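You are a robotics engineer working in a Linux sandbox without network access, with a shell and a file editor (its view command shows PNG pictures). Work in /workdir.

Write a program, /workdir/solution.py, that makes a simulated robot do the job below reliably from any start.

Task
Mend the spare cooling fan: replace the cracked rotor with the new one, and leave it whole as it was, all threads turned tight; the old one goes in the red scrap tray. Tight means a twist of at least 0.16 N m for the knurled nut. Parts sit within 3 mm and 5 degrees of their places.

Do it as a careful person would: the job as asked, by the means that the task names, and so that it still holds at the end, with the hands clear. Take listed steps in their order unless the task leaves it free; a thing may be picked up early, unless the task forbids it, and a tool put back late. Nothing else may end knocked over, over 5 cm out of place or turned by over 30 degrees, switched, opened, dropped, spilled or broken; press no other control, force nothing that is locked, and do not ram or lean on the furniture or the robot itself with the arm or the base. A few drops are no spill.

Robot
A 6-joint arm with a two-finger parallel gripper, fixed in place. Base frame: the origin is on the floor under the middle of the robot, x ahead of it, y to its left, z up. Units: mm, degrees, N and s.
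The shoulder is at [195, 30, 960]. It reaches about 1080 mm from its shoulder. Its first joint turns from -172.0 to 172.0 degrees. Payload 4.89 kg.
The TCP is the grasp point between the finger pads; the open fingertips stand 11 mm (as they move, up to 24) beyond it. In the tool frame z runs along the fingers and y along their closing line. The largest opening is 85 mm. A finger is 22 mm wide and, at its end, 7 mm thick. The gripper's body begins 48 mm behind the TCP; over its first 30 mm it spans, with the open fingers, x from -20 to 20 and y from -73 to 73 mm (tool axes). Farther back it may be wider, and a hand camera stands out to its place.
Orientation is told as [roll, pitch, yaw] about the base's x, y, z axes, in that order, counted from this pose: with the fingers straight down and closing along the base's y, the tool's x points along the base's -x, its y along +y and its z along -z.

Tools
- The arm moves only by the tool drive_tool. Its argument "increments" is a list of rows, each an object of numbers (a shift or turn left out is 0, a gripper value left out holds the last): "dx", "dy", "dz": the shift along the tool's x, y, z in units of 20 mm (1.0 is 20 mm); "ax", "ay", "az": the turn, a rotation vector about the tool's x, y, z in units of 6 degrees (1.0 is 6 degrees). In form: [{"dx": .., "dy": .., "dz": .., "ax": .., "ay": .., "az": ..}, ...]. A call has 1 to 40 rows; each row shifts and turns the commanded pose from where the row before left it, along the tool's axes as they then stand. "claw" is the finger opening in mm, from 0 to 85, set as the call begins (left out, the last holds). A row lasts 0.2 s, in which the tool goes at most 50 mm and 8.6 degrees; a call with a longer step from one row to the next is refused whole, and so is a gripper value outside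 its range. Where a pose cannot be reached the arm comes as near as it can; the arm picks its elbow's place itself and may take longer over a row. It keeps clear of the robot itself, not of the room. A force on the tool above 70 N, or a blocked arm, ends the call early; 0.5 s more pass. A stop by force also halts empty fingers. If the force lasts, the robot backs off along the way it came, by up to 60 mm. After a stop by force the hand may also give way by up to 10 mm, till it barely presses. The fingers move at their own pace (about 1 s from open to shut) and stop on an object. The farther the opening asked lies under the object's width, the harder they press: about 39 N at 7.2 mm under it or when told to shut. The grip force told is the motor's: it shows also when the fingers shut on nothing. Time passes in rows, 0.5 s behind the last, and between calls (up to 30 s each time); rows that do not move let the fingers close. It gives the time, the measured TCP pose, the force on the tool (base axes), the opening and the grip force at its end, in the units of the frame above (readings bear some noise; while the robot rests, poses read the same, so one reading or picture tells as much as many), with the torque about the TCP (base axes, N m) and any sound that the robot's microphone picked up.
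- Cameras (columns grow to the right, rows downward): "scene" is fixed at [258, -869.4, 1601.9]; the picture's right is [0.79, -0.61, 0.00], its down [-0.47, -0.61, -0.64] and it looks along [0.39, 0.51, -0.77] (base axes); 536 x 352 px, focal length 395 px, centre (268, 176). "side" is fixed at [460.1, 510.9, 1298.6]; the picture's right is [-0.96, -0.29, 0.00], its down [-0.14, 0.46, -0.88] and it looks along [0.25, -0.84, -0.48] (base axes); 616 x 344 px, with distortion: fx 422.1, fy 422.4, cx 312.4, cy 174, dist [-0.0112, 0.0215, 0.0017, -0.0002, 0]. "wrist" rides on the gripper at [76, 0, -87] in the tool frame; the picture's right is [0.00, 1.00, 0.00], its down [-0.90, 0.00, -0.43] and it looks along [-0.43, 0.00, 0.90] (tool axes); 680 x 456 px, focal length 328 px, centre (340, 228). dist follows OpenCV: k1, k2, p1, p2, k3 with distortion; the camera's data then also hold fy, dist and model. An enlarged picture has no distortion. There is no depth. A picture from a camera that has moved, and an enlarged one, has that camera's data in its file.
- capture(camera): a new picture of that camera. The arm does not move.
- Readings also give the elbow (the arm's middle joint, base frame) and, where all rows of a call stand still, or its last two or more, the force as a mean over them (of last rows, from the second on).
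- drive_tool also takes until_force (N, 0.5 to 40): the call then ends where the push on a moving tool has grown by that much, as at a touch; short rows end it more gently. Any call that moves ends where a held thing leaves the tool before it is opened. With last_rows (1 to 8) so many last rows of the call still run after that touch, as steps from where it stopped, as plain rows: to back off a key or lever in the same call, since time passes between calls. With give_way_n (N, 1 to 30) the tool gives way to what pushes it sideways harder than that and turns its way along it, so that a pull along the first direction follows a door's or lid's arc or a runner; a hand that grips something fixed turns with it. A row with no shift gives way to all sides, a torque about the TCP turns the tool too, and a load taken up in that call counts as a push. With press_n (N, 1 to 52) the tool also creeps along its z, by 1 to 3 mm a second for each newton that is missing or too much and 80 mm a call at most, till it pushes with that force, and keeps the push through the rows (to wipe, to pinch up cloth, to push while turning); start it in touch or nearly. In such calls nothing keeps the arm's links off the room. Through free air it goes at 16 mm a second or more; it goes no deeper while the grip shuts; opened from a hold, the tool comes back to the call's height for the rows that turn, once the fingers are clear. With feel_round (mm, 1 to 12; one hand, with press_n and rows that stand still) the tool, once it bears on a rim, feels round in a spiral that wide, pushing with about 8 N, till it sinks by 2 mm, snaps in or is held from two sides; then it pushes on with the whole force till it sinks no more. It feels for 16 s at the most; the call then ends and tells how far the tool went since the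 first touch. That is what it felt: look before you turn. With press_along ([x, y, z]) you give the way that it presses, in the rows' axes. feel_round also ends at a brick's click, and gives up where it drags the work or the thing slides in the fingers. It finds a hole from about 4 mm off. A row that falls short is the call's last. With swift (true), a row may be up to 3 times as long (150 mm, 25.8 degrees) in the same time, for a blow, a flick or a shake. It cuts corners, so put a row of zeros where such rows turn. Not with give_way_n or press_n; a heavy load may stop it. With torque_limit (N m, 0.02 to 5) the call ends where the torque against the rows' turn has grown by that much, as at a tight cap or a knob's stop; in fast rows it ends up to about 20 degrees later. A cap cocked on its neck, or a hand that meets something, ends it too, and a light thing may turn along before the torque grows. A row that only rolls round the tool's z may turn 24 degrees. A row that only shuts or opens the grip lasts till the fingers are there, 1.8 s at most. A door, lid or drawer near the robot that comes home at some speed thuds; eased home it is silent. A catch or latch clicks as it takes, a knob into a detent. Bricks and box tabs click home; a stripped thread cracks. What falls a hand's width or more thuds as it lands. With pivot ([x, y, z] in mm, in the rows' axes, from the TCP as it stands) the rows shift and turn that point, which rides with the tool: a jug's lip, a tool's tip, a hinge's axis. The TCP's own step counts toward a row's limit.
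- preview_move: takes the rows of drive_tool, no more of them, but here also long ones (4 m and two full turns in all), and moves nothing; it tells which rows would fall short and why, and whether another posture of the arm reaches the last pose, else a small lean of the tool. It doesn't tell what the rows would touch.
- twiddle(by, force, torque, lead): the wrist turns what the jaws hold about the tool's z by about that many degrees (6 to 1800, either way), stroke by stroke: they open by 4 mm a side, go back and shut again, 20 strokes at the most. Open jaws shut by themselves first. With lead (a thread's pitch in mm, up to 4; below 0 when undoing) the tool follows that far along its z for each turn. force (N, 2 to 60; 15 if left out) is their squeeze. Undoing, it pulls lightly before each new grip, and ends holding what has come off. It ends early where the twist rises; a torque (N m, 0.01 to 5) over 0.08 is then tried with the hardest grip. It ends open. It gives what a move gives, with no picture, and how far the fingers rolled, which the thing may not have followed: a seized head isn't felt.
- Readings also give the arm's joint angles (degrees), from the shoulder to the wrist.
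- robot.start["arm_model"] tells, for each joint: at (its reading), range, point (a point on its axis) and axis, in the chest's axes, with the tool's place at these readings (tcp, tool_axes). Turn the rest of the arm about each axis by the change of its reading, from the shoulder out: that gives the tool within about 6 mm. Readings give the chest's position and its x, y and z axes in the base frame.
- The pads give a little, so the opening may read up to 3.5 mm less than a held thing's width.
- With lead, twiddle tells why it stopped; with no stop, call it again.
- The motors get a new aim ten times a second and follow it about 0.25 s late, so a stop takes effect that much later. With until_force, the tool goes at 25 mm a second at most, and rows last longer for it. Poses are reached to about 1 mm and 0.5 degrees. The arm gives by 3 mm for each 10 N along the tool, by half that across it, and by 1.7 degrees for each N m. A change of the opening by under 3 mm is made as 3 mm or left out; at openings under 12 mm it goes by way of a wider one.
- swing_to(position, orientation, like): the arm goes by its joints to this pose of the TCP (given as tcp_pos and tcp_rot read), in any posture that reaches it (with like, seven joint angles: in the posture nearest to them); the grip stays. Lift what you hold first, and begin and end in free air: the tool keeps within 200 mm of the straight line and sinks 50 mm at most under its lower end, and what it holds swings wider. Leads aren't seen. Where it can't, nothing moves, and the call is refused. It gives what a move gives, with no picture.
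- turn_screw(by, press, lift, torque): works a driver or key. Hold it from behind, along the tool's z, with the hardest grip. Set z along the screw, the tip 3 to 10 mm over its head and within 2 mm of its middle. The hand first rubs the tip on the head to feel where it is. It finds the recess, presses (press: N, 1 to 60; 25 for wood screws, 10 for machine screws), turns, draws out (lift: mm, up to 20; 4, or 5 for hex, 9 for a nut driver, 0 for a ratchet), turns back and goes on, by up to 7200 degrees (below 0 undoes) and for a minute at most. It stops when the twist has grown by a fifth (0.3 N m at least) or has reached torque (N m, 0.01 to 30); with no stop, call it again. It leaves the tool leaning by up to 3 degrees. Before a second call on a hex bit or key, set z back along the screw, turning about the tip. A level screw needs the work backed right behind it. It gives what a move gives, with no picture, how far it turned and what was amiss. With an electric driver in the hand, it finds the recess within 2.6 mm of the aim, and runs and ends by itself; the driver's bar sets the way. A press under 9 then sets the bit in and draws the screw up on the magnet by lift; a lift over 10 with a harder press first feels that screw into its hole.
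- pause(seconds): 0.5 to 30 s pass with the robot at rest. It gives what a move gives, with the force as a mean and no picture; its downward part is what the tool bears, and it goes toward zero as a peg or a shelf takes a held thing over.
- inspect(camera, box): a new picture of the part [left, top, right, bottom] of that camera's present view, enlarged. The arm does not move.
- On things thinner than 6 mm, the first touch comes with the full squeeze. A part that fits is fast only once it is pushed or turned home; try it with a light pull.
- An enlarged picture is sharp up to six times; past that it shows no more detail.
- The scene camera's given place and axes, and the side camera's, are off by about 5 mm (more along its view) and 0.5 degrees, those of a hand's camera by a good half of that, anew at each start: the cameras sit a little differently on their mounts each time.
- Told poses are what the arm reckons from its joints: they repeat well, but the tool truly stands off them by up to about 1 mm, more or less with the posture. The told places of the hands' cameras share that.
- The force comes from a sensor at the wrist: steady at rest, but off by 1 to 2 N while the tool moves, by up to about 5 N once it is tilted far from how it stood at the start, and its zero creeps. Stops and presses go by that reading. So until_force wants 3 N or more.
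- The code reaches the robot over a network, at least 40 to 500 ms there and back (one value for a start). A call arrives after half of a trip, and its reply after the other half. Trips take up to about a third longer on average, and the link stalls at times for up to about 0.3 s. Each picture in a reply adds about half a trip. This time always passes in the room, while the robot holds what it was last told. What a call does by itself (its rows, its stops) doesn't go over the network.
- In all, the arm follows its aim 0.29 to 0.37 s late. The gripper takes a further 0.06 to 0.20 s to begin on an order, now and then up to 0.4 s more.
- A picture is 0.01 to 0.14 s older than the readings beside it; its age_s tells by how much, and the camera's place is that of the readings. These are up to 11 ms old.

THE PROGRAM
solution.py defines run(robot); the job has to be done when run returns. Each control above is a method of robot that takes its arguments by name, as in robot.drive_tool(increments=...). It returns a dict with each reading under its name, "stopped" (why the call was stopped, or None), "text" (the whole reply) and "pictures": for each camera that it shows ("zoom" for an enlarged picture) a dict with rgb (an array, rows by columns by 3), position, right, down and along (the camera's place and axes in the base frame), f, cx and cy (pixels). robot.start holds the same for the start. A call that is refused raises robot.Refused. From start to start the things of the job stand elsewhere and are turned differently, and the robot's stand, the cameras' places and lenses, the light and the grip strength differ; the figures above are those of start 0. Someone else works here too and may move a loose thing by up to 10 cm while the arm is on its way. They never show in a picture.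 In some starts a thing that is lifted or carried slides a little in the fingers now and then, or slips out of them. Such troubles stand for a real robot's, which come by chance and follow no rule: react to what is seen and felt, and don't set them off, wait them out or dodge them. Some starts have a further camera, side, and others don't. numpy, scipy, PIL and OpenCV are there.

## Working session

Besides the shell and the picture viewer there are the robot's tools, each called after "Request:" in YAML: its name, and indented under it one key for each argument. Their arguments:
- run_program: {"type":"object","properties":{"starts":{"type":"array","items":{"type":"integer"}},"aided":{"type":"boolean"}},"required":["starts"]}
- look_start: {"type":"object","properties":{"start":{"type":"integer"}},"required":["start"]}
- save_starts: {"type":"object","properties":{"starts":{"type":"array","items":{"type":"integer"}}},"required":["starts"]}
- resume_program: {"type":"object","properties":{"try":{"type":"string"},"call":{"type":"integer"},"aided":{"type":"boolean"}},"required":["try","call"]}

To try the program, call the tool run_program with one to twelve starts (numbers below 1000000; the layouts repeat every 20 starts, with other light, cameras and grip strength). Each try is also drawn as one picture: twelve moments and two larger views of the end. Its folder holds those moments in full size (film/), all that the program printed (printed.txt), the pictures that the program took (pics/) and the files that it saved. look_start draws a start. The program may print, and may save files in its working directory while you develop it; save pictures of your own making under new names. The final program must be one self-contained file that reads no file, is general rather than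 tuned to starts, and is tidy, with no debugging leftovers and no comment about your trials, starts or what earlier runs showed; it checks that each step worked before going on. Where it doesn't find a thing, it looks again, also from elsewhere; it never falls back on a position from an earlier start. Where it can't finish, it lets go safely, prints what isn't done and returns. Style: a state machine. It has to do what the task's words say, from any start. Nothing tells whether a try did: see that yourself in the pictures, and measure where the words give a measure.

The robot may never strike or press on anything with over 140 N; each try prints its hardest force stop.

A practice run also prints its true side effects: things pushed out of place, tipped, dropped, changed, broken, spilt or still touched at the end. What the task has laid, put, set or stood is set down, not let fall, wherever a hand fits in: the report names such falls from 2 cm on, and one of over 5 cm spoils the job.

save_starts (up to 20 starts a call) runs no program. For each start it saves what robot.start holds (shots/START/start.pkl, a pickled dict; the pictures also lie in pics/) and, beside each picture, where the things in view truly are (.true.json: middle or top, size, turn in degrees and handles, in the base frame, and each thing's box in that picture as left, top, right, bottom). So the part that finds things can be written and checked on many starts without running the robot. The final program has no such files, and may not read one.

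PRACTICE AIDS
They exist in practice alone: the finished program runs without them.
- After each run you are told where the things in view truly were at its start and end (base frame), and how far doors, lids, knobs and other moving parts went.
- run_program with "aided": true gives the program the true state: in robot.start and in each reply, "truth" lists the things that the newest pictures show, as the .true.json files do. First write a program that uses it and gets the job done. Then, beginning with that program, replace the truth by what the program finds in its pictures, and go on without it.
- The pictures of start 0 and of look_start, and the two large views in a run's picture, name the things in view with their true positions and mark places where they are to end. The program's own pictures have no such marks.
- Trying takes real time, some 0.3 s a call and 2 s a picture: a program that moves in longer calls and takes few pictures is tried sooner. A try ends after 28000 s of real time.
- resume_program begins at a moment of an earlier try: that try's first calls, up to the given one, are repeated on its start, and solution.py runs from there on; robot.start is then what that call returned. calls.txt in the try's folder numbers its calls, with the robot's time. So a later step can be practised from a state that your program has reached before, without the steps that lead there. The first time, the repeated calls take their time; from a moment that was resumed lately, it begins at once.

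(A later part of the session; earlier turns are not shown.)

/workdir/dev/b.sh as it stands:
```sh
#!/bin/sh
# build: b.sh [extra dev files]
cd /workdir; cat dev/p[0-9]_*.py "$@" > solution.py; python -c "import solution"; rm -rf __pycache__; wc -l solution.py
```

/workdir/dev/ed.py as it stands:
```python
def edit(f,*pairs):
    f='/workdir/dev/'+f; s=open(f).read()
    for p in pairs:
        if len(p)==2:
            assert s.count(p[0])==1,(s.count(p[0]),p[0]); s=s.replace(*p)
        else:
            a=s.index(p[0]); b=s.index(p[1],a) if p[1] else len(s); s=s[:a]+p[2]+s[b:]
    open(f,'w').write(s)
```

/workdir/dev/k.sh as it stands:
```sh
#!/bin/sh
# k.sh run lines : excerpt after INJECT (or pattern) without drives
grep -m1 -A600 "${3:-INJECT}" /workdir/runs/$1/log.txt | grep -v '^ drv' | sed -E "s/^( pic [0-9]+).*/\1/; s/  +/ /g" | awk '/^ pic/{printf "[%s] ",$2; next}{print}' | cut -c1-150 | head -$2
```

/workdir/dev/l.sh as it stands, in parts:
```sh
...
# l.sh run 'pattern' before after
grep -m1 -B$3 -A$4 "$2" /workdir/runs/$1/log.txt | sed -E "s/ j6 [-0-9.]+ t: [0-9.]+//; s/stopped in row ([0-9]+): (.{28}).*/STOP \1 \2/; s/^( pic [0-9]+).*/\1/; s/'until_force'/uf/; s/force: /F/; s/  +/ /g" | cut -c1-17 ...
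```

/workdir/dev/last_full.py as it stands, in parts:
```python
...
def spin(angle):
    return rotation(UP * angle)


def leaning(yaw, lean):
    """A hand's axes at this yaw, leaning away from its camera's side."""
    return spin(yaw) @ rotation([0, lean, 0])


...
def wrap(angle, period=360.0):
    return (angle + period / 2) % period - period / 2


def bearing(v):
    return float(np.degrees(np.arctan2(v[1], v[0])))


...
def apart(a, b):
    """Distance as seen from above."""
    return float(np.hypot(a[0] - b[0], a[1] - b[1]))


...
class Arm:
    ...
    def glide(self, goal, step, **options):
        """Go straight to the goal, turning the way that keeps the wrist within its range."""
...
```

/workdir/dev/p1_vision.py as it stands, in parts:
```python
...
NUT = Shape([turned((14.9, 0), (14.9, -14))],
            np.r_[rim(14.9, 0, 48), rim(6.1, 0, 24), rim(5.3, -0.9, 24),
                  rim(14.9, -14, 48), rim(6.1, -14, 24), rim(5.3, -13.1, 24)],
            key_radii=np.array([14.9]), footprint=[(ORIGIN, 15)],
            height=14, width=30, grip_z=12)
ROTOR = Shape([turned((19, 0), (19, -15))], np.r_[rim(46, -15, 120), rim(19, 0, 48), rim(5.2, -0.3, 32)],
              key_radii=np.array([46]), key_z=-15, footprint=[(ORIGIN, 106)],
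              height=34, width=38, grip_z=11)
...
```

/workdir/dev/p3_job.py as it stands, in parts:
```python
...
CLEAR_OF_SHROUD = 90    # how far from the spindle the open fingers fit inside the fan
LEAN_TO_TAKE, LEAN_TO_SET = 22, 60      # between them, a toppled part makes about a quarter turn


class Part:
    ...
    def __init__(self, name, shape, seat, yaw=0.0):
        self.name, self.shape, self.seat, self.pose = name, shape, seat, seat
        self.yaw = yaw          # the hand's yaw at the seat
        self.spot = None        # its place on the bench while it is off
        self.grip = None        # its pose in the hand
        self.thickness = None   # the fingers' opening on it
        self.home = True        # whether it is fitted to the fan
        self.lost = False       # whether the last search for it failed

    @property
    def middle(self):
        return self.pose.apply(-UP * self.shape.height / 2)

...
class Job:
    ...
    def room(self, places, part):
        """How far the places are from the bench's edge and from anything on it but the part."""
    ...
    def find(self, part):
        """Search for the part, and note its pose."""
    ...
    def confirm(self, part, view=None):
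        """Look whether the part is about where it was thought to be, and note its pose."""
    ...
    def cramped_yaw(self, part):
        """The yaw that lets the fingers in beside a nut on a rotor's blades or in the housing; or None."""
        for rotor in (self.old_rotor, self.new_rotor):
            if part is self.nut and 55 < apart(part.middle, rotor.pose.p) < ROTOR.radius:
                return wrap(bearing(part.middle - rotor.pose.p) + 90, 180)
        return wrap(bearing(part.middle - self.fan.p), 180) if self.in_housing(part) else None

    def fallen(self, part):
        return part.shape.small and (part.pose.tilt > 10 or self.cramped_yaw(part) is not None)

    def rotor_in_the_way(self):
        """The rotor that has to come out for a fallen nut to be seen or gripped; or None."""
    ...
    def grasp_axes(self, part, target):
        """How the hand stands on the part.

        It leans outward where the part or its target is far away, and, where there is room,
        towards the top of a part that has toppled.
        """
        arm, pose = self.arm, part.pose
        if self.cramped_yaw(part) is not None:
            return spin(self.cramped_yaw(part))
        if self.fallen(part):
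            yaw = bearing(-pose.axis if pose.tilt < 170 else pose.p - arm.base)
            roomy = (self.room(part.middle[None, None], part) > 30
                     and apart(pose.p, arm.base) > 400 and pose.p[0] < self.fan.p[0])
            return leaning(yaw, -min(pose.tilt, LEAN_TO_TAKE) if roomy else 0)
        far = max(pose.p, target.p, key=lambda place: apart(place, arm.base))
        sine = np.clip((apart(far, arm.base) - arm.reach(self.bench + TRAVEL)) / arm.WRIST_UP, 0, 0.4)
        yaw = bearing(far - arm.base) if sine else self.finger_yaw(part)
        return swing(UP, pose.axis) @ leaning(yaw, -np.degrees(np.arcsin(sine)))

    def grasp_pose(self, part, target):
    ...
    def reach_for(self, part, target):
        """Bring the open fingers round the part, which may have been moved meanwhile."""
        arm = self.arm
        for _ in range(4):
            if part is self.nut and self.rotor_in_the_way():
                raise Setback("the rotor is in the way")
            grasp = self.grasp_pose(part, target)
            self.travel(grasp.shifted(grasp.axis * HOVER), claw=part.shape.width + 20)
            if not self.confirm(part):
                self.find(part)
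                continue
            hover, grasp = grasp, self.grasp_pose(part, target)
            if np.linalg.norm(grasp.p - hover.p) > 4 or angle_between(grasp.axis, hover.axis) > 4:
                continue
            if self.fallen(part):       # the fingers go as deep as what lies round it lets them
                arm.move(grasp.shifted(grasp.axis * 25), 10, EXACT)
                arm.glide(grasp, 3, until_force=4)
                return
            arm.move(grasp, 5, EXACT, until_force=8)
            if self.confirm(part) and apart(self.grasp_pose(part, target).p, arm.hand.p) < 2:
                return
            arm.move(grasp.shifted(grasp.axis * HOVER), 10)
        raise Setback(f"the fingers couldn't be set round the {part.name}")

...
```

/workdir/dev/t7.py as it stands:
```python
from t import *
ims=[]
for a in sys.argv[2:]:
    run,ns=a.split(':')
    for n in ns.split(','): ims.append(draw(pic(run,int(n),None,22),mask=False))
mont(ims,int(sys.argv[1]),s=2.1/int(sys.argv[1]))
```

```bash
cd /workdir; python dev/t7.py 3 028_start3:48,52,55,58,59,61; grep -A14 -E '^ pic (52|55|58) ' runs/028_start3/log.txt | sed -E "s/ j6 [-0-9.]+ t: [0-9.]+//; s/stopped in row ([0-9]+): (.{28}).*/STOP \1 \2/; s/^( pic [0-9]+).*/\1/; s/'until_force'/uf/; s/force: /F/; s/  +/ /g" | cut -c1-170 | grep -v SEE
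```

```text
 pic 52
 drv 3 {} [ 427.2 -442.5 798.2] y-76.6 t0.1 aim- [ 0.1 0.3 -1.5] Mz -0.02 w 50.2 F[-0.3, -0.3, 0.2]
 drv 1 {} [ 427.8 -441.8 795.9] y-76.6 t0.1 aim- [-0.5 -0.4 0.8] Mz -0.02 w 50.2 F[-0.5, -0.8, -0.1]
 drv 1 {} [ 427.7 -441.8 796. ] y-76.6 t0.4 aim- [-0.4 -0.3 0.7] Mz -0.03 w 50.2 F[0.1, -0.3, 0.0]
 drv 9 {uf: 4} [ 427.5 -442.6 778.5] y-76.6 t0.1 aim- [-0.1 0.5 -0. ] Mz -0.04 w 50.2 F[0.2, -0.1, 1.9] STOP 9 the force on the tool change
 drv 0 {'claw': 0} [ 428.5 -444.1 785.9] y-76.5 t0.5 aim- [0. 0. 0.] Mz -0.03 w 0.0 F[0.1, 0.0, 1.4] STOP 1 the held thing left the tool
STATE UNDO_NUT -> None [ 603.6 -159.4 740.2] y0.0 t0.0
PRINT Trying to undo the nut: a part slipped out of the fingers.
 drv 0 {} [ 428.6 -444.2 786. ] y-76.5 t0.5 aim- [-0.1 0.1 -0.1] Mz -0.04 w 0.0 F[0.3, 0.2, 0.8]
 drv 0 {'claw': 20.0} [ 428.5 -444.2 786. ] y-76.5 t0.5 aim- [ 0. 0.1 -0.1] Mz -0.03 w 20.1 F[0.6, 0.0, 0.6]
 drv 19 {uf: 30} [ 428. -443.9 877.9] y-76.5 t0.5 aim- [ 0.5 -0.2 0.3] Mz -0.05 w 20.1 F[-0.1, -0.2, 0.5]
STATE RECOVER -> UNDO_NUT [ 603.6 -159.4 740.2] y0.0 t0.0
 drv 10 {'claw': 85} [ 427.3 -440.3 929.7] y-0.1 t0.0 aim- [ 0.1 -0.6 0.5] Mz -0.06 w 85.1 F[0.0, -0.1, 0.1]
 pic 53
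--
 pic 55
 drv 3 {} [ 431.6 -440.8 795.1] y-76.8 t0.2 aim- [ 0.6 -0.2 1. ] Mz -0.02 w 50.2 F[-0.1, -0.4, 0.5]
 drv 1 {} [ 432.4 -441.3 796.4] y-76.3 t0.4 aim- [-0.2 0.3 -0.3] Mz -0.05 w 50.2 F[0.1, -0.6, 0.5]
 drv 9 {uf: 4} [ 432.4 -441.2 778.8] y-76.3 t0.2 aim- [-0.2 0.2 -0. ] Mz -0.04 w 50.2 F[0.3, -0.2, 1.5] STOP 9 the force on the tool change
 drv 0 {'claw': 0} [ 432.6 -441.2 784.2] y-76.4 t0.6 aim- [-0.4 0.2 -5.4] Mz -0.04 w 0.0 F[-1.5, 1.4, 13.5]
STATE UNDO_NUT -> None [ 603.6 -159.4 740.2] y0.0 t0.0
PRINT Trying to undo the nut: the fingers didn't close on the nut.
 drv 0 {} [ 432.7 -441.3 784.2] y-76.4 t0.7 aim- [-0.5 0.3 -5.4] Mz -0.07 w 0.0 F[-1.6, 0.5, 13.1]
 drv 0 {'claw': 20.0} [ 432.6 -441.2 784.7] y-76.4 t0.7 aim- [-0.4 0.2 -5.9] Mz -0.04 w 20.1 F[0.1, -0.6, 0.6]
 drv 20 {uf: 30} [ 432.1 -440.6 878. ] y-76.4 t0.4 aim- [ 0.1 -0.4 0.2] Mz -0.03 w 20.1 F[0.5, -0.5, 0.3]
STATE RECOVER -> UNDO_NUT [ 603.6 -159.4 740.2] y0.0 t0.0
 drv 10 {'claw': 85} [ 432.5 -439.6 930.4] y0.2 t0.2 aim- [-0.1 -0.2 -0.2] Mz -0.05 w 85.1 F[0.2, -0.7, 0.1]
 pic 56
 drv 12 {'claw': 85} [ 432.6 -439.5 930.2] y90.3 t0.1 aim- [-0.2 -0.3 -0. ] Mz -0.04 w 85.1 F[0.2, -0.4, 0.3]
--
 pic 58
 drv 2 {} [ 442.9 -440.7 794.5] y-109.2 t0.1 aim- [0. 0. 0.1] Mz -0.01 w 50.2 F[0.3, -0.7, 1.3]
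 drv 9 {uf: 4} [ 443.3 -440.8 790.8] y-109.2 t0.0 aim- [-0.4 0.1 -0. ] Mz -0.02 w 50.2 F[-0.9, -0.3, 2.5] STOP 4 the force on the tool change
 drv 0 {'claw': 0} [ 443.5 -440.7 790.6] y-109.2 t0.1 aim- [-0.6 0. 0.2] Mz -0.04 w 0.0 F[0.1, -0.5, 0.4]
STATE UNDO_NUT -> None [ 603.6 -159.4 740.2] y0.0 t0.0
PRINT Trying to undo the nut: the fingers didn't close on the nut.
 drv 0 {} [ 443.5 -440.7 790.6] y-109.2 t0.1 aim- [-0.6 0. 0.2] Mz -0.03 w 0.0 F[0.0, -0.3, 0.3]
 drv 0 {'claw': 20.0} [ 443.5 -440.7 790.6] y-109.2 t0.1 aim- [-0.6 0. 0.2] Mz -0.04 w 20.1 F[0.2, -0.2, 0.5]
 drv 18 {uf: 30} [ 443.1 -440.3 877.6] y-109.2 t0.1 aim- [-0.2 -0.4 0.6] Mz -0.06 w 20.1 F[0.5, -0.3, 0.4]
STATE RECOVER -> UNDO_NUT [ 603.6 -159.4 740.2] y0.0 t0.0
 drv 14 {'claw': 85} [ 443.6 -438.5 929.9] y0.3 t0.3 aim- [-0.2 -0.8 0.3] Mz -0.05 w 85.1 F[0.5, -0.6, 0.2]
 pic 59
 drv 12 {'claw': 85} [ 443.6 -439.2 929.7] y90.3 t0.3 aim- [-0.2 -0.1 0.5] Mz -0.06 w 85.1 F[0.2, -0.7, 0.3]
 pic 60
```

View /workdir/v/a.png

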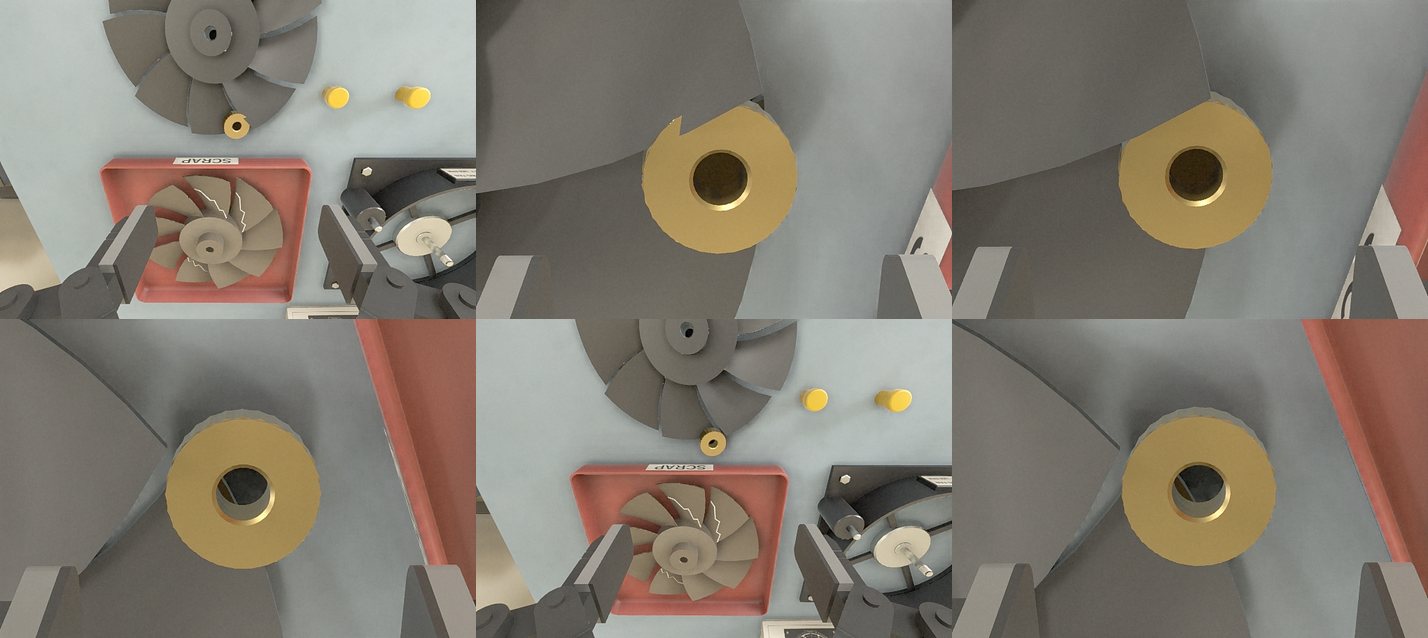

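```bash
cd /workdir/dev; python - <<'E'
from ed import edit
edit('p3_job.py',
("""LEAN_TO_TAKE, LEAN_TO_SET = 22, 60      # between them, a toppled part makes about a quarter turn
""","""LEAN_TO_TAKE, LEAN_TO_SET = 22, 60      # between them, a toppled part makes about a quarter turn
OTHER_GRIPS = (0, 90, 40, -40)          # the hand's turns for further tries at a part that it misses
"""),
("""        self.lost = False       # whether the last search for it failed
""","""        self.lost = False       # whether the last search for it failed
        self.tried_at = []      # the places where the fingers have gone for it after a fall
"""),
("55 < apart(part.middle, rotor.pose.p) < ROTOR.radius:","55 < apart(part.middle, rotor.pose.p) < ROTOR.radius + NUT.radius:"),
("""        if self.cramped_yaw(part) is not None:
            return spin(self.cramped_yaw(part))
""","        far = max(pose.p","""        if self.fallen(part):
            misses = sum(apart(place, part.middle) < 4 for place in part.tried_at)
            turn = OTHER_GRIPS[misses % len(OTHER_GRIPS)]
            if self.cramped_yaw(part) is not None:
                return spin(wrap(self.cramped_yaw(part) + turn, 180))
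            yaw = bearing(-pose.axis if pose.tilt < 170 else pose.p - arm.base)
            roomy = (self.room(part.middle[None, None], part) > 30
                     and apart(pose.p, arm.base) > 400 and pose.p[0] < self.fan.p[0])
            return leaning(yaw + turn, -min(pose.tilt, LEAN_TO_TAKE) if roomy and not turn else 0)
"""),
("""                arm.glide(grasp, 3, until_force=4)
""","""                arm.glide(grasp, 3, until_force=4)
                part.tried_at.append(part.middle)
"""))
E
python mkinj.py '{3:[("nut","START_NUT",1,0)], 5:[("nut","START_NUT",0.7,0)], 9:[("nut","UNDO_NUT",0.35,0)], 13:[("nut","START_NUT",0.62,0)], 14:[("nut","UNDO_NUT",0.45,0)]}' && ./b.sh dev/dbg.py dev/inj.py
```

```text
1576 solution.py
```

Request:
run_program:
  starts: [3,5,9,13,14]
  aided: true

```text
start 3: the program ran to its end; ended at 693 s after 355 calls; force stops 0; side effects: none; picture: runs/029_start3/film.png
truly, at the start (base frame, mm): new rotor middle [569.0, 149.0, 757.0], turned -148.0 degrees; wire guard middle [620.0, -160.0, 808.0], turned -90.0 degrees; retaining cap middle [738.0, -160.0, 809.0], turned -90.0 degrees; retaining cap middle [537.0, -44.0, 809.0], turned -90.0 degrees; retaining cap middle [537.0, -276.0, 809.0], turned -90.0 degrees; cracked rotor middle [604.0, -160.0, 771.0], turned -90.0 degrees; red scrap tray top [604.0, -480.0, 744.0], turned -90.0 degrees; leaflet middle [877.0, -136.0, 873.0], turned -88.0 degrees
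truly, at the end (base frame, mm): new rotor middle [604.0, -160.0, 771.0], turned -148.0 degrees; wire guard middle [620.0, -160.0, 808.0], turned -90.0 degrees; retaining cap middle [738.0, -160.0, 809.0], turned -90.0 degrees; retaining cap middle [537.0, -44.0, 809.0], turned -90.0 degrees; retaining cap middle [537.0, -276.0, 809.0], turned -90.0 degrees; cracked rotor middle [602.0, -481.0, 761.0], turned -92.0 degrees; red scrap tray top [604.0, -480.0, 744.0], turned -90.0 degrees; leaflet middle [877.0, -136.0, 873.0], turned -88.0 degrees; red scrap tray middle [604.0, -480.0, 755.0], turned -90.0 degrees
layout 3 [('nut', 'START_NUT', 1, 0)]
Trying to start the nut on its thread: test drop.
The nut is tightened to 0.32 N m.
The fan is mended, and the cracked rotor lies in the scrap tray.

start 5: the program ran to its end; ended at 1486 s after 661 calls; force stops 0; side effects: none; picture: runs/029_start5/film.png
truly, at the start (base frame, mm): new rotor middle [582.0, -30.0, 757.0], turned 85.0 degrees; wire guard middle [770.0, -310.0, 808.0], turned -90.0 degrees; retaining cap middle [888.0, -310.0, 809.0], turned -90.0 degrees; retaining cap middle [687.0, -194.0, 809.0], turned -90.0 degrees; retaining cap middle [687.0, -426.0, 809.0], turned -90.0 degrees; cracked rotor middle [754.0, -310.0, 771.0], turned -90.0 degrees; red scrap tray top [754.0, -630.0, 744.0], turned -90.0 degrees
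truly, at the end (base frame, mm): new rotor middle [754.0, -310.0, 771.0], turned 88.0 degrees; wire guard middle [770.0, -310.0, 808.0], turned -90.0 degrees; retaining cap middle [888.0, -310.0, 809.0], turned -90.0 degrees; retaining cap middle [687.0, -194.0, 809.0], turned -90.0 degrees; retaining cap middle [687.0, -426.0, 809.0], turned -90.0 degrees; cracked rotor middle [754.0, -631.0, 761.0], turned -90.0 degrees; red scrap tray top [754.0, -630.0, 744.0], turned -90.0 degrees; leaflet middle [1034.0, -349.0, 873.0], turned -94.0 degrees; red scrap tray middle [754.0, -630.0, 755.0], turned -90.0 degrees
layout 5 [('nut', 'START_NUT', 0.7, 0)]
Trying to start the nut on its thread: test drop.
Trying to undo the nut: the fingers couldn't be set round the nut.
Trying to undo the nut: the fingers couldn't be set round the nut.
Trying to undo the nut: the fingers couldn't be set round the nut.
Trying to undo the nut: the fingers couldn't be set round the nut.
The nut is tightened to 0.47 N m.
The fan is mended, and the cracked rotor lies in the scrap tray.

start 9: the program ran to its end; ended at 896 s after 421 calls; force stops 0; side effects: none; picture: runs/029_start9/film.png
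truly, at the start (base frame, mm): new rotor middle [566.0, -6.0, 757.0], turned -80.0 degrees; wire guard middle [670.0, -310.0, 808.0], turned -90.0 degrees; knurled nut middle [654.0, -310.0, 795.0], turned -90.0 degrees; retaining cap middle [788.0, -310.0, 809.0], turned -90.0 degrees; retaining cap middle [587.0, -194.0, 809.0], turned -90.0 degrees; retaining cap middle [587.0, -426.0, 809.0], turned -90.0 degrees; cracked rotor middle [654.0, -310.0, 771.0], turned -90.0 degrees; red scrap tray top [654.0, -630.0, 744.0], turned -90.0 degrees
truly, at the end (base frame, mm): new rotor middle [654.0, -310.0, 771.0], turned -80.0 degrees; wire guard middle [670.0, -311.0, 808.0], turned -90.0 degrees; knurled nut middle [654.0, -310.0, 795.0], turned -168.0 degrees; retaining cap middle [788.0, -310.0, 809.0], turned -90.0 degrees; retaining cap middle [587.0, -194.0, 809.0], turned -91.0 degrees; retaining cap middle [587.0, -426.0, 809.0], turned -90.0 degrees; cracked rotor middle [653.0, -630.0, 761.0], turned -91.0 degrees; red scrap tray top [654.0, -630.0, 744.0], turned -90.0 degrees; leaflet middle [919.0, -356.0, 873.0], turned -91.0 degrees; red scrap tray middle [654.0, -630.0, 755.0], turned -90.0 degrees
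layout 9 [('nut', 'UNDO_NUT', 0.35, 0)]
Trying to undo the nut: test drop.
The nut is tightened to 0.31 N m.
The fan is mended, and the cracked rotor lies in the scrap tray.

start 13: the program ran to its end; ended at 954 s after 483 calls; force stops 0; side effects: none; picture: runs/029_start13/film.png
truly, at the start (base frame, mm): new rotor middle [527.0, -12.0, 757.0], turned -146.0 degrees; wire guard middle [620.0, -310.0, 808.0], turned -90.0 degrees; knurled nut middle [604.0, -310.0, 795.0], turned -90.0 degrees; retaining cap middle [738.0, -310.0, 809.0], turned -90.0 degrees; retaining cap middle [537.0, -194.0, 809.0], turned -90.0 degrees; retaining cap middle [537.0, -426.0, 809.0], turned -90.0 degrees; cracked rotor middle [604.0, -310.0, 771.0], turned -90.0 degrees; red scrap tray top [604.0, -630.0, 744.0], turned -90.0 degrees
truly, at the end (base frame, mm): new rotor middle [604.0, -310.0, 771.0], turned -146.0 degrees; wire guard middle [620.0, -311.0, 808.0], turned -90.0 degrees; knurled nut middle [604.0, -310.0, 795.0], turned -62.0 degrees; retaining cap middle [738.0, -310.0, 809.0], turned -90.0 degrees; retaining cap middle [537.0, -194.0, 809.0], turned -90.0 degrees; retaining cap middle [537.0, -426.0, 809.0], turned -90.0 degrees; cracked rotor middle [600.0, -631.0, 761.0], turned -90.0 degrees; red scrap tray top [604.0, -630.0, 744.0], turned -90.0 degrees; leaflet middle [881.0, -307.0, 873.0], turned -84.0 degrees; red scrap tray middle [604.0, -630.0, 755.0], turned -90.0 degrees
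layout 13 [('nut', 'START_NUT', 0.62, 0)]
Trying to start the nut on its thread: test drop.
The nut is tightened to 0.45 N m.
The fan is mended, and the cracked rotor lies in the scrap tray.

start 14: the program ran to its end; ended at 1044 s after 495 calls; force stops 0; side effects: none; picture: runs/029_start14/film.png
truly, at the start (base frame, mm): new rotor middle [651.0, 47.0, 757.0], turned -42.0 degrees; wire guard middle [670.0, -260.0, 808.0], turned -90.0 degrees; knurled nut middle [654.0, -260.0, 795.0], turned -90.0 degrees; retaining cap middle [788.0, -260.0, 809.0], turned -90.0 degrees; retaining cap middle [587.0, -144.0, 809.0], turned -90.0 degrees; retaining cap middle [587.0, -376.0, 809.0], turned -90.0 degrees; cracked rotor middle [654.0, -260.0, 771.0], turned -90.0 degrees; red scrap tray top [654.0, -580.0, 744.0], turned -90.0 degrees
truly, at the end (base frame, mm): new rotor middle [653.0, -260.0, 771.0], turned -42.0 degrees; wire guard middle [670.0, -261.0, 808.0], turned -90.0 degrees; knurled nut middle [654.0, -260.0, 795.0], turned 103.0 degrees; retaining cap middle [788.0, -260.0, 809.0], turned -90.0 degrees; retaining cap middle [587.0, -144.0, 809.0], turned -91.0 degrees; retaining cap middle [587.0, -376.0, 809.0], turned -55.0 degrees; cracked rotor middle [651.0, -582.0, 761.0], turned -91.0 degrees; red scrap tray top [654.0, -580.0, 744.0], turned -90.0 degrees; leaflet middle [931.0, -303.0, 873.0], turned -92.0 degrees; red scrap tray middle [654.0, -580.0, 755.0], turned -90.0 degrees
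layout 14 [('nut', 'UNDO_NUT', 0.45, 0)]
Trying to pull the caps off: a part slipped out of the fingers.
Trying to undo the nut: test drop.
Trying to undo the nut: a part slipped out of the fingers.
The nut is tightened to 0.31 N m.
Trying to put the guard back: a part slipped out of the fingers.
Trying to put the guard back: a part slipped out of the fingers.
Trying to push the caps home: a part slipped out of the fingers.
The fan is mended, and the cracked rotor lies in the scrap tray.
```

```bash
cd /workdir; dev/k.sh 029_start5 400 | grep -v 'fit_tumbled' | head -60
```

```text
INJECT ('nut', 'START_NUT', 0.7, 0) [ 680.5 -302.1 879.2]
STATE START_NUT -> None [ 754. -311. 741.2] y0.0 t0.0
PRINT Trying to start the nut on its thread: test drop.
FOUND nut [ 656.8 -297.8 773.2] y-18.9 t70.1 mid [ 658.1 -304.2 770.8]
TRUE nut [658.0, -302.0, 770.0] tilt 66 err [ 0.1 -2.2 0.8]
STATE RECOVER -> FREE_NUT [ 754. -311. 741.2] y0.0 t0.0
[46] SEE fit_resting [ 753.9 -311. 789.2] y0.0 t0.0 0.79
[47] SEE fit_resting [ 754. -311.3 789.2] y0.0 t0.0 0.68
SPOT new rotor [ -5. 465. 34.]
[48] SEE search [749.4 154.3 775.2] y0.0 t0.0 0.86
FOUND new rotor [749.4 154.3 775.2] y0.0 t0.0 mid [749.4 154.3 758.2]
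TRUE new rotor [749.0, 154.0, 757.0] tilt 0 err [0.4 0.3 1.2]
FOUND nut [652.2 167.1 759.6] y11.7 t77.7 mid [653.6 160.4 758.1]
TRUE nut [653.0, 162.0, 758.0] tilt 73 err [ 0.6 -1.6 0.1]
STATE FREE_NUT -> UNDO_NUT [ 754. -311. 741.2] y0.0 t0.0
FOUND nut [652.2 168.2 760.7] y-1.7 t72.9 mid [653.5 161.7 758.7]
TRUE nut [653.0, 162.0, 758.0] tilt 73 err [ 0.5 -0.3 0.7]
[54] SEE nut False [652.2 168.2 760.7] y-1.7 t72.9 [0.38, 0.46]
FOUND nut [652.3 168. 759.9] y12.1 t73.0 mid [653.6 161.5 757.8]
TRUE nut [653.0, 162.0, 758.0] tilt 73 err [ 0.6 -0.5 -0.2]
[58] SEE nut False [652.3 168. 759.9] y12.1 t73.0 [0.48, 0.37]
FOUND nut [652.2 167.1 760.2] y4.0 t77.7 mid [653.5 160.4 758.7]
TRUE nut [653.0, 162.0, 758.0] tilt 73 err [ 0.5 -1.6 0.7]
[61] SEE nut False [652.2 167.1 760.2] y4.0 t77.7 [0.38, 0.31]
FOUND nut [652.3 167.2 759.8] y-2.8 t77.4 mid [653.6 160.5 758.3]
TRUE nut [653.0, 162.0, 758.0] tilt 73 err [ 0.6 -1.5 0.3]
[64] SEE nut False [652.3 167.2 759.8] y-2.8 t77.4 [0.37, 0.34]
FOUND nut [652.3 167.1 760.1] y17.8 t77.5 mid [653.6 160.4 758.6]
TRUE nut [653.0, 162.0, 758.0] tilt 73 err [ 0.6 -1.6 0.6]
STATE UNDO_NUT -> None [ 754. -311. 741.2] y0.0 t0.0
PRINT Trying to undo the nut: the fingers couldn't be set round the nut.
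STATE RECOVER -> UNDO_NUT [ 754. -311. 741.2] y0.0 t0.0
FOUND nut [651.7 165.2 766.9] y21.3 t77.2 mid [653.1 158.5 765.3]
TRUE nut [653.0, 162.0, 758.0] tilt 73 err [ 0.1 -3.5 7.3]
[69] SEE nut False [651.7 165.2 766.9] y21.3 t77.2 [0.36, 0.34]
TRUE nut [653.0, 162.0, 758.0] tilt 73 err [ 0.1 -3.5 7.3]
FOUND nut [651.8 167.9 761.7] y-11.2 t72.5 mid [653.1 161.4 759.6]
TRUE nut [653.0, 162.0, 758.0] tilt 73 err [ 0.1 -0.6 1.6]
[72] SEE nut False [651.8 167.9 761.7] y-11.2 t72.5 [0.39, 0.45]
FOUND nut [652.3 167. 760.1] y13.1 t77.6 mid [653.6 160.3 758.6]
TRUE nut [653.0, 162.0, 758.0] tilt 73 err [ 0.6 -1.7 0.6]
[75] SEE nut False [652.3 167. 760.1] y13.1 t77.6 [0.32, 0.36]
FOUND nut [652.3 167.2 759.7] y-27.4 t77.1 mid [653.6 160.5 758.1]
TRUE nut [653.0, 162.0, 758.0] tilt 73 err [ 0.6 -1.5 0.1]
[78] SEE nut False [652.3 167.2 759.7] y-27.4 t77.1 [0.34, 0.38]
FOUND nut [652.3 167.2 760. ] y-22.4 t77.3 mid [653.7 160.5 758.5]
TRUE nut [653.0, 162.0, 758.0] tilt 73 err [ 0.7 -1.5 0.5]
STATE UNDO_NUT -> None [ 754. -311. 741.2] y0.0 t0.0
PRINT Trying to undo the nut: the fingers couldn't be set round the nut.
STATE RECOVER -> UNDO_NUT [ 754. -311. 741.2] y0.0 t0.0
FOUND nut [652.2 167.1 760.1] y13.1 t77.5 mid [653.6 160.4 758.6]
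TRUE nut [653.0, 162.0, 758.0] tilt 73 err [ 0.6 -1.6 0.6]
[83] SEE nut False [652.2 167.1 760.1] y13.1 t77.5 [0.34, 0.34]
FOUND nut [652.4 167.1 759.8] y28.3 t77.5 mid [653.7 160.4 758.3]
TRUE nut [653.0, 162.0, 758.0] tilt 73 err [ 0.7 -1.6 0.3]
[86] SEE nut False [652.4 167.1 759.8] y28.3 t77.5 [0.39, 0.38]
FOUND nut [651.2 165.2 766.1] y-46.2 t77.2 mid [652.6 158.5 764.6]
TRUE nut [653.0, 162.0, 758.0] tilt 73 err [-0.4 -3.5 6.6]
[89] SEE nut False [651.2 165.2 766.1] y-46.2 t77.2 [0.39, 0.36]
TRUE nut [653.0, 162.0, 758.0] tilt 73 err [-0.4 -3.5 6.6]
```

```bash
cd /workdir/dev; python - <<'E'
from ed import edit
edit('p3_job.py',
("""        arm = self.arm
        for _ in range(4):
            if part is self.nut and self.rotor_in_the_way():
""","""        arm, found_twice = self.arm, False
        for _ in range(4):
            if part is self.nut and self.rotor_in_the_way():
"""),
("""            if not self.confirm(part):
                self.find(part)
                continue
""","""            if not (self.confirm(part) or found_twice):
                place = part.middle
                self.find(part)
                found_twice = self.fallen(part) and apart(place, part.middle) < 4
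                continue
"""))
E
python mkinj.py '{5:[("nut","START_NUT",0.7,0)], 2:[("nut","START_NUT",0.68,0)], 4:[("nut","UNDO_NUT",0.3,0)], 6:[("nut","START_NUT",0.85,0)], 10:[("cap","PULL_CAPS",0.3,0),("cap","FIT_CAPS",0.75,0)], 12:[("nut","UNDO_NUT",0.2,0),("cap","FIT_CAPS",0.9,0)]}' && ./b.sh dev/dbg.py dev/inj.py
```

```text
1578 solution.py
```

Request:
run_program:
  starts: [5,2,4,6,10,12]
  aided: true

```text
start 5: the program ran to its end; ended at 1154 s after 515 calls; force stops 0; side effects: none; picture: runs/030_start5/film.png
truly, at the start (base frame, mm): new rotor middle [582.0, -30.0, 757.0], turned 85.0 degrees; wire guard middle [770.0, -310.0, 808.0], turned -90.0 degrees; retaining cap middle [888.0, -310.0, 809.0], turned -90.0 degrees; retaining cap middle [687.0, -194.0, 809.0], turned -90.0 degrees; retaining cap middle [687.0, -426.0, 809.0], turned -90.0 degrees; cracked rotor middle [754.0, -310.0, 771.0], turned -90.0 degrees; red scrap tray top [754.0, -630.0, 744.0], turned -90.0 degrees
truly, at the end (base frame, mm): new rotor middle [754.0, -310.0, 771.0], turned 85.0 degrees; wire guard middle [770.0, -310.0, 808.0], turned -90.0 degrees; retaining cap middle [888.0, -310.0, 809.0], turned -90.0 degrees; retaining cap middle [687.0, -194.0, 809.0], turned -90.0 degrees; retaining cap middle [687.0, -426.0, 809.0], turned -90.0 degrees; cracked rotor middle [754.0, -630.0, 761.0], turned -90.0 degrees; red scrap tray top [754.0, -630.0, 744.0], turned -90.0 degrees; leaflet middle [1034.0, -349.0, 873.0], turned -94.0 degrees; red scrap tray middle [754.0, -630.0, 755.0], turned -90.0 degrees
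layout 5 [('nut', 'START_NUT', 0.7, 0)]
Trying to start the nut on its thread: test drop.
The nut is tightened to 0.60 N m.
The fan is mended, and the cracked rotor lies in the scrap tray.

start 2: the program ran to its end; ended at 1051 s after 541 calls; force stops 0; side effects: none; picture: runs/030_start2/film.png
truly, at the start (base frame, mm): new rotor middle [516.0, -62.0, 757.0], turned -132.0 degrees; wire guard middle [620.0, -360.0, 808.0], turned -90.0 degrees; knurled nut middle [604.0, -360.0, 795.0], turned -90.0 degrees; retaining cap middle [738.0, -360.0, 809.0], turned -90.0 degrees; retaining cap middle [537.0, -244.0, 809.0], turned -90.0 degrees; retaining cap middle [537.0, -476.0, 809.0], turned -90.0 degrees; cracked rotor middle [604.0, -360.0, 771.0], turned -90.0 degrees; red scrap tray top [604.0, -680.0, 744.0], turned -90.0 degrees
truly, at the end (base frame, mm): new rotor middle [604.0, -360.0, 771.0], turned -139.0 degrees; wire guard middle [620.0, -359.0, 808.0], turned -90.0 degrees; retaining cap middle [738.0, -360.0, 809.0], turned -91.0 degrees; retaining cap middle [537.0, -244.0, 809.0], turned -90.0 degrees; retaining cap middle [537.0, -476.0, 809.0], turned -91.0 degrees; cracked rotor middle [600.0, -681.0, 761.0], turned -90.0 degrees; red scrap tray top [604.0, -680.0, 744.0], turned -90.0 degrees; leaflet middle [892.0, -440.0, 873.0], turned -90.0 degrees; red scrap tray middle [604.0, -680.0, 755.0], turned -90.0 degrees
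layout 2 [('nut', 'START_NUT', 0.68, 0)]
Trying to start the nut on its thread: test drop.
Trying to undo the nut: the fingers didn't close on the nut.
Trying to undo the nut: the fingers didn't close on the nut.
Trying to undo the nut: the fingers didn't close on the nut.
The nut is tightened to 0.62 N m.
The fan is mended, and the cracked rotor lies in the scrap tray.

start 4: the program ran to its end; ended at 915 s after 450 calls; force stops 0; side effects: none; picture: runs/030_start4/film.png
truly, at the start (base frame, mm): new rotor middle [728.0, 83.0, 757.0], turned -154.0 degrees; wire guard middle [720.0, -260.0, 808.0], turned -90.0 degrees; knurled nut middle [704.0, -260.0, 795.0], turned -90.0 degrees; retaining cap middle [838.0, -260.0, 809.0], turned -90.0 degrees; retaining cap middle [637.0, -144.0, 809.0], turned -90.0 degrees; retaining cap middle [637.0, -376.0, 809.0], turned -90.0 degrees; cracked rotor middle [704.0, -260.0, 771.0], turned -90.0 degrees; red scrap tray top [704.0, -580.0, 744.0], turned -90.0 degrees; red scrap tray middle [704.0, -580.0, 755.0], turned -90.0 degrees
truly, at the end (base frame, mm): new rotor middle [704.0, -260.0, 771.0], turned -157.0 degrees; wire guard middle [720.0, -260.0, 808.0], turned -90.0 degrees; retaining cap middle [838.0, -260.0, 809.0], turned -89.0 degrees; retaining cap middle [637.0, -144.0, 809.0], turned -89.0 degrees; retaining cap middle [637.0, -376.0, 809.0], turned -90.0 degrees; cracked rotor middle [703.0, -581.0, 761.0], turned -90.0 degrees; red scrap tray top [704.0, -580.0, 744.0], turned -90.0 degrees; leaflet middle [987.0, -256.0, 873.0], turned -88.0 degrees; red scrap tray middle [704.0, -580.0, 755.0], turned -90.0 degrees
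layout 4 [('nut', 'UNDO_NUT', 0.3, 0)]
Trying to undo the nut: test drop.
The nut is tightened to 0.31 N m.
The fan is mended, and the cracked rotor lies in the scrap tray.

start 6: the program ran to its end; ended at 997 s after 507 calls; force stops 0; side effects: none; picture: runs/030_start6/film.png
truly, at the start (base frame, mm): new rotor middle [604.0, 138.0, 757.0], turned 138.0 degrees; wire guard middle [670.0, -210.0, 808.0], turned -90.0 degrees; knurled nut middle [654.0, -210.0, 795.0], turned -90.0 degrees; retaining cap middle [788.0, -210.0, 809.0], turned -90.0 degrees; retaining cap middle [587.0, -94.0, 809.0], turned -90.0 degrees; retaining cap middle [587.0, -326.0, 809.0], turned -90.0 degrees; cracked rotor middle [654.0, -210.0, 771.0], turned -90.0 degrees; red scrap tray top [654.0, -530.0, 744.0], turned -90.0 degrees
truly, at the end (base frame, mm): new rotor middle [654.0, -210.0, 771.0], turned 140.0 degrees; wire guard middle [669.0, -210.0, 808.0], turned -90.0 degrees; retaining cap middle [788.0, -210.0, 809.0], turned -90.0 degrees; retaining cap middle [587.0, -94.0, 809.0], turned -90.0 degrees; retaining cap middle [587.0, -326.0, 809.0], turned -90.0 degrees; cracked rotor middle [651.0, -530.0, 761.0], turned -90.0 degrees; red scrap tray top [654.0, -530.0, 744.0], turned -90.0 degrees; leaflet middle [923.0, -215.0, 873.0], turned -90.0 degrees; red scrap tray middle [654.0, -530.0, 755.0], turned -90.0 degrees
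layout 6 [('nut', 'START_NUT', 0.85, 0)]
Trying to start the nut on its thread: test drop.
The nut is tightened to 0.30 N m.
The fan is mended, and the cracked rotor lies in the scrap tray.

start 10: the program ran to its end; ended at 980 s after 424 calls; force stops 0; side effects: none; picture: runs/030_start10/film.png
truly, at the start (base frame, mm): new rotor middle [871.0, 195.0, 757.0], turned 6.0 degrees; wire guard middle [770.0, -160.0, 808.0], turned -90.0 degrees; knurled nut middle [754.0, -160.0, 795.0], turned -90.0 degrees; retaining cap middle [888.0, -160.0, 809.0], turned -90.0 degrees; retaining cap middle [687.0, -44.0, 809.0], turned -90.0 degrees; retaining cap middle [687.0, -276.0, 809.0], turned -90.0 degrees; cracked rotor middle [754.0, -160.0, 771.0], turned -90.0 degrees; red scrap tray top [754.0, -480.0, 744.0], turned -90.0 degrees
truly, at the end (base frame, mm): new rotor middle [754.0, -160.0, 771.0], turned 6.0 degrees; wire guard middle [769.0, -161.0, 808.0], turned -90.0 degrees; retaining cap middle [888.0, -160.0, 809.0], turned -34.0 degrees; retaining cap middle [687.0, -44.0, 809.0], turned -89.0 degrees; retaining cap middle [687.0, -276.0, 809.0], turned -91.0 degrees; cracked rotor middle [753.0, -481.0, 761.0], turned -92.0 degrees; red scrap tray top [754.0, -480.0, 744.0], turned -90.0 degrees; leaflet middle [1052.0, -160.0, 873.0], turned -91.0 degrees; red scrap tray middle [754.0, -480.0, 755.0], turned -90.0 degrees
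layout 10 [('cap', 'PULL_CAPS', 0.3, 0), ('cap', 'FIT_CAPS', 0.75, 0)]
Trying to pull the caps off: test drop.
Trying to undo the nut: a part slipped out of the fingers.
The nut is tightened to 0.30 N m.
Trying to push the caps home: test drop.
The fan is mended, and the cracked rotor lies in the scrap tray.

start 12: the program ran to its end; ended at 925 s after 445 calls; force stops 0; side effects: none; picture: runs/030_start12/film.png
truly, at the start (base frame, mm): new rotor middle [755.0, 89.0, 757.0], turned -155.0 degrees; wire guard middle [770.0, -210.0, 808.0], turned -90.0 degrees; knurled nut middle [754.0, -210.0, 795.0], turned -90.0 degrees; retaining cap middle [888.0, -210.0, 809.0], turned -90.0 degrees; retaining cap middle [687.0, -94.0, 809.0], turned -90.0 degrees; retaining cap middle [687.0, -326.0, 809.0], turned -90.0 degrees; cracked rotor middle [754.0, -210.0, 771.0], turned -90.0 degrees; red scrap tray top [754.0, -530.0, 744.0], turned -90.0 degrees
truly, at the end (base frame, mm): new rotor middle [754.0, -210.0, 771.0], turned -157.0 degrees; wire guard middle [770.0, -210.0, 808.0], turned -90.0 degrees; knurled nut middle [754.0, -210.0, 795.0], turned 15.0 degrees; retaining cap middle [888.0, -210.0, 809.0], turned -37.0 degrees; retaining cap middle [687.0, -94.0, 809.0], turned -90.0 degrees; retaining cap middle [687.0, -326.0, 809.0], turned -90.0 degrees; cracked rotor middle [753.0, -532.0, 761.0], turned -90.0 degrees; red scrap tray top [754.0, -530.0, 744.0], turned -90.0 degrees; leaflet middle [1034.0, -153.0, 873.0], turned -86.0 degrees; red scrap tray middle [754.0, -530.0, 755.0], turned -90.0 degrees
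layout 12 [('nut', 'UNDO_NUT', 0.2, 0), ('cap', 'FIT_CAPS', 0.9, 0)]
Trying to undo the nut: test drop.
The nut is tightened to 0.33 N m.
Trying to push the caps home: test drop.
The fan is mended, and the cracked rotor lies in the scrap tray.
```

```bash
cd /workdir; dev/b.sh; awk 'length>110' solution.py | wc -l; grep -nE "open\(|truth|_log|pickle|json|import os|import sys" solution.py; python -m pyflakes solution.py 2>&1 | head; grep -n '#' solution.py | grep -v -- '----' | cut -c1-150; tail -16 solution.py; md5sum solution.py
```

```text
1505 solution.py
0
python3.13: No module named pyflakes
19:TOOL_AXES = np.diag([-1.0, 1.0, -1.0])      # in the hand's frame
246:    solids: list            # convex bodies that show their outlines
247:    lines: np.ndarray       # further edges and wires
248:    key_radii: np.ndarray   # its plainest circles, at the level key_z
249:    footprint: list         # discs, as (centre, radius)
251:    width: float            # what the fingers close on, with the TCP grip_z over the top
255:    period: float = 0       # in yaw, if the part isn't round
256:    covers: tuple = ()      # convex bodies that only hide edges
304:# On the fan, the bright eye under a cap mirrors its stem, so only the head's outline counts.
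321:# Heights over the bench of the tops of things on the fan, and the tray's size.
332:# How far a guess may be off: three shifts and three turns, in the base's axes.
338:SEEN, SURE = 0.5, 0.66          # scores of a sighting that will do, and of one that ends a search
733:TRAVEL = 138            # the TCP's height over the bench at which a held part clears the fan
734:HOVER = 45              # how far over its grip the hand looks at a part
735:EXACT = 0.7             # how closely the hand has to meet a pose that matters
737:PITCH, THREAD = 1.5, 9  # the nut's thread, and its length
738:STROKE = 310            # the wrist's turn in one grip
739:TIGHT = 0.3             # well over the 0.16 N m asked for
740:FIRM = 16               # the push that sends a cap home
741:CLEAR_OF_SHROUD = 90    # how far from the spindle the open fingers fit inside the fan
742:LEAN_TO_TAKE, LEAN_TO_SET = 22, 60      # between them, a toppled part makes about a quarter turn
743:OTHER_GRIPS = (0, 90, 40, -40)          # the hand's turns for further tries at a part that it misses
751:        self.yaw = yaw          # the hand's yaw at the seat
752:        self.spot = None        # its place on the bench while it is off
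753:        self.grip = None        # its pose in the hand
754:        self.thickness = None   # the fingers' opening on it
755:        self.home = True        # whether it is fitted to the fan
756:        self.lost = False       # whether the last search for it failed
757:        self.tried_at = []      # the places where the fingers have gone for it after a fall
916:            # A nut that sits on the spindle may have caught the thread, so it counts as fitted.
1030:            if self.fallen(part):       # the fingers go as deep as what lies round it lets them
1342:    if behind > 10:                         # come round by the near side, clear of the leaflet
TRIES = 8


def run(robot):
    job, state, visits = Job(robot), State.FIND_FAN, Counter()
    while state is not State.END:
        if state not in (State.RECOVER, State.FREE_NUT):
            job.step = state
        visits[job.step, state] += 1
        if visits[job.step, state] > TRIES:
            state = State.GIVE_UP
        try:
            state = HANDLERS[state](job)
        except (Setback, robot.Refused, ValueError, cv2.error) as trouble:
            print(f"Trying to {state.value}: {trouble}.")
            state = State.END if state is State.GIVE_UP else State.RECOVER
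d9d6b3dca1e96c49e022b3da000d0eae  solution.py
```

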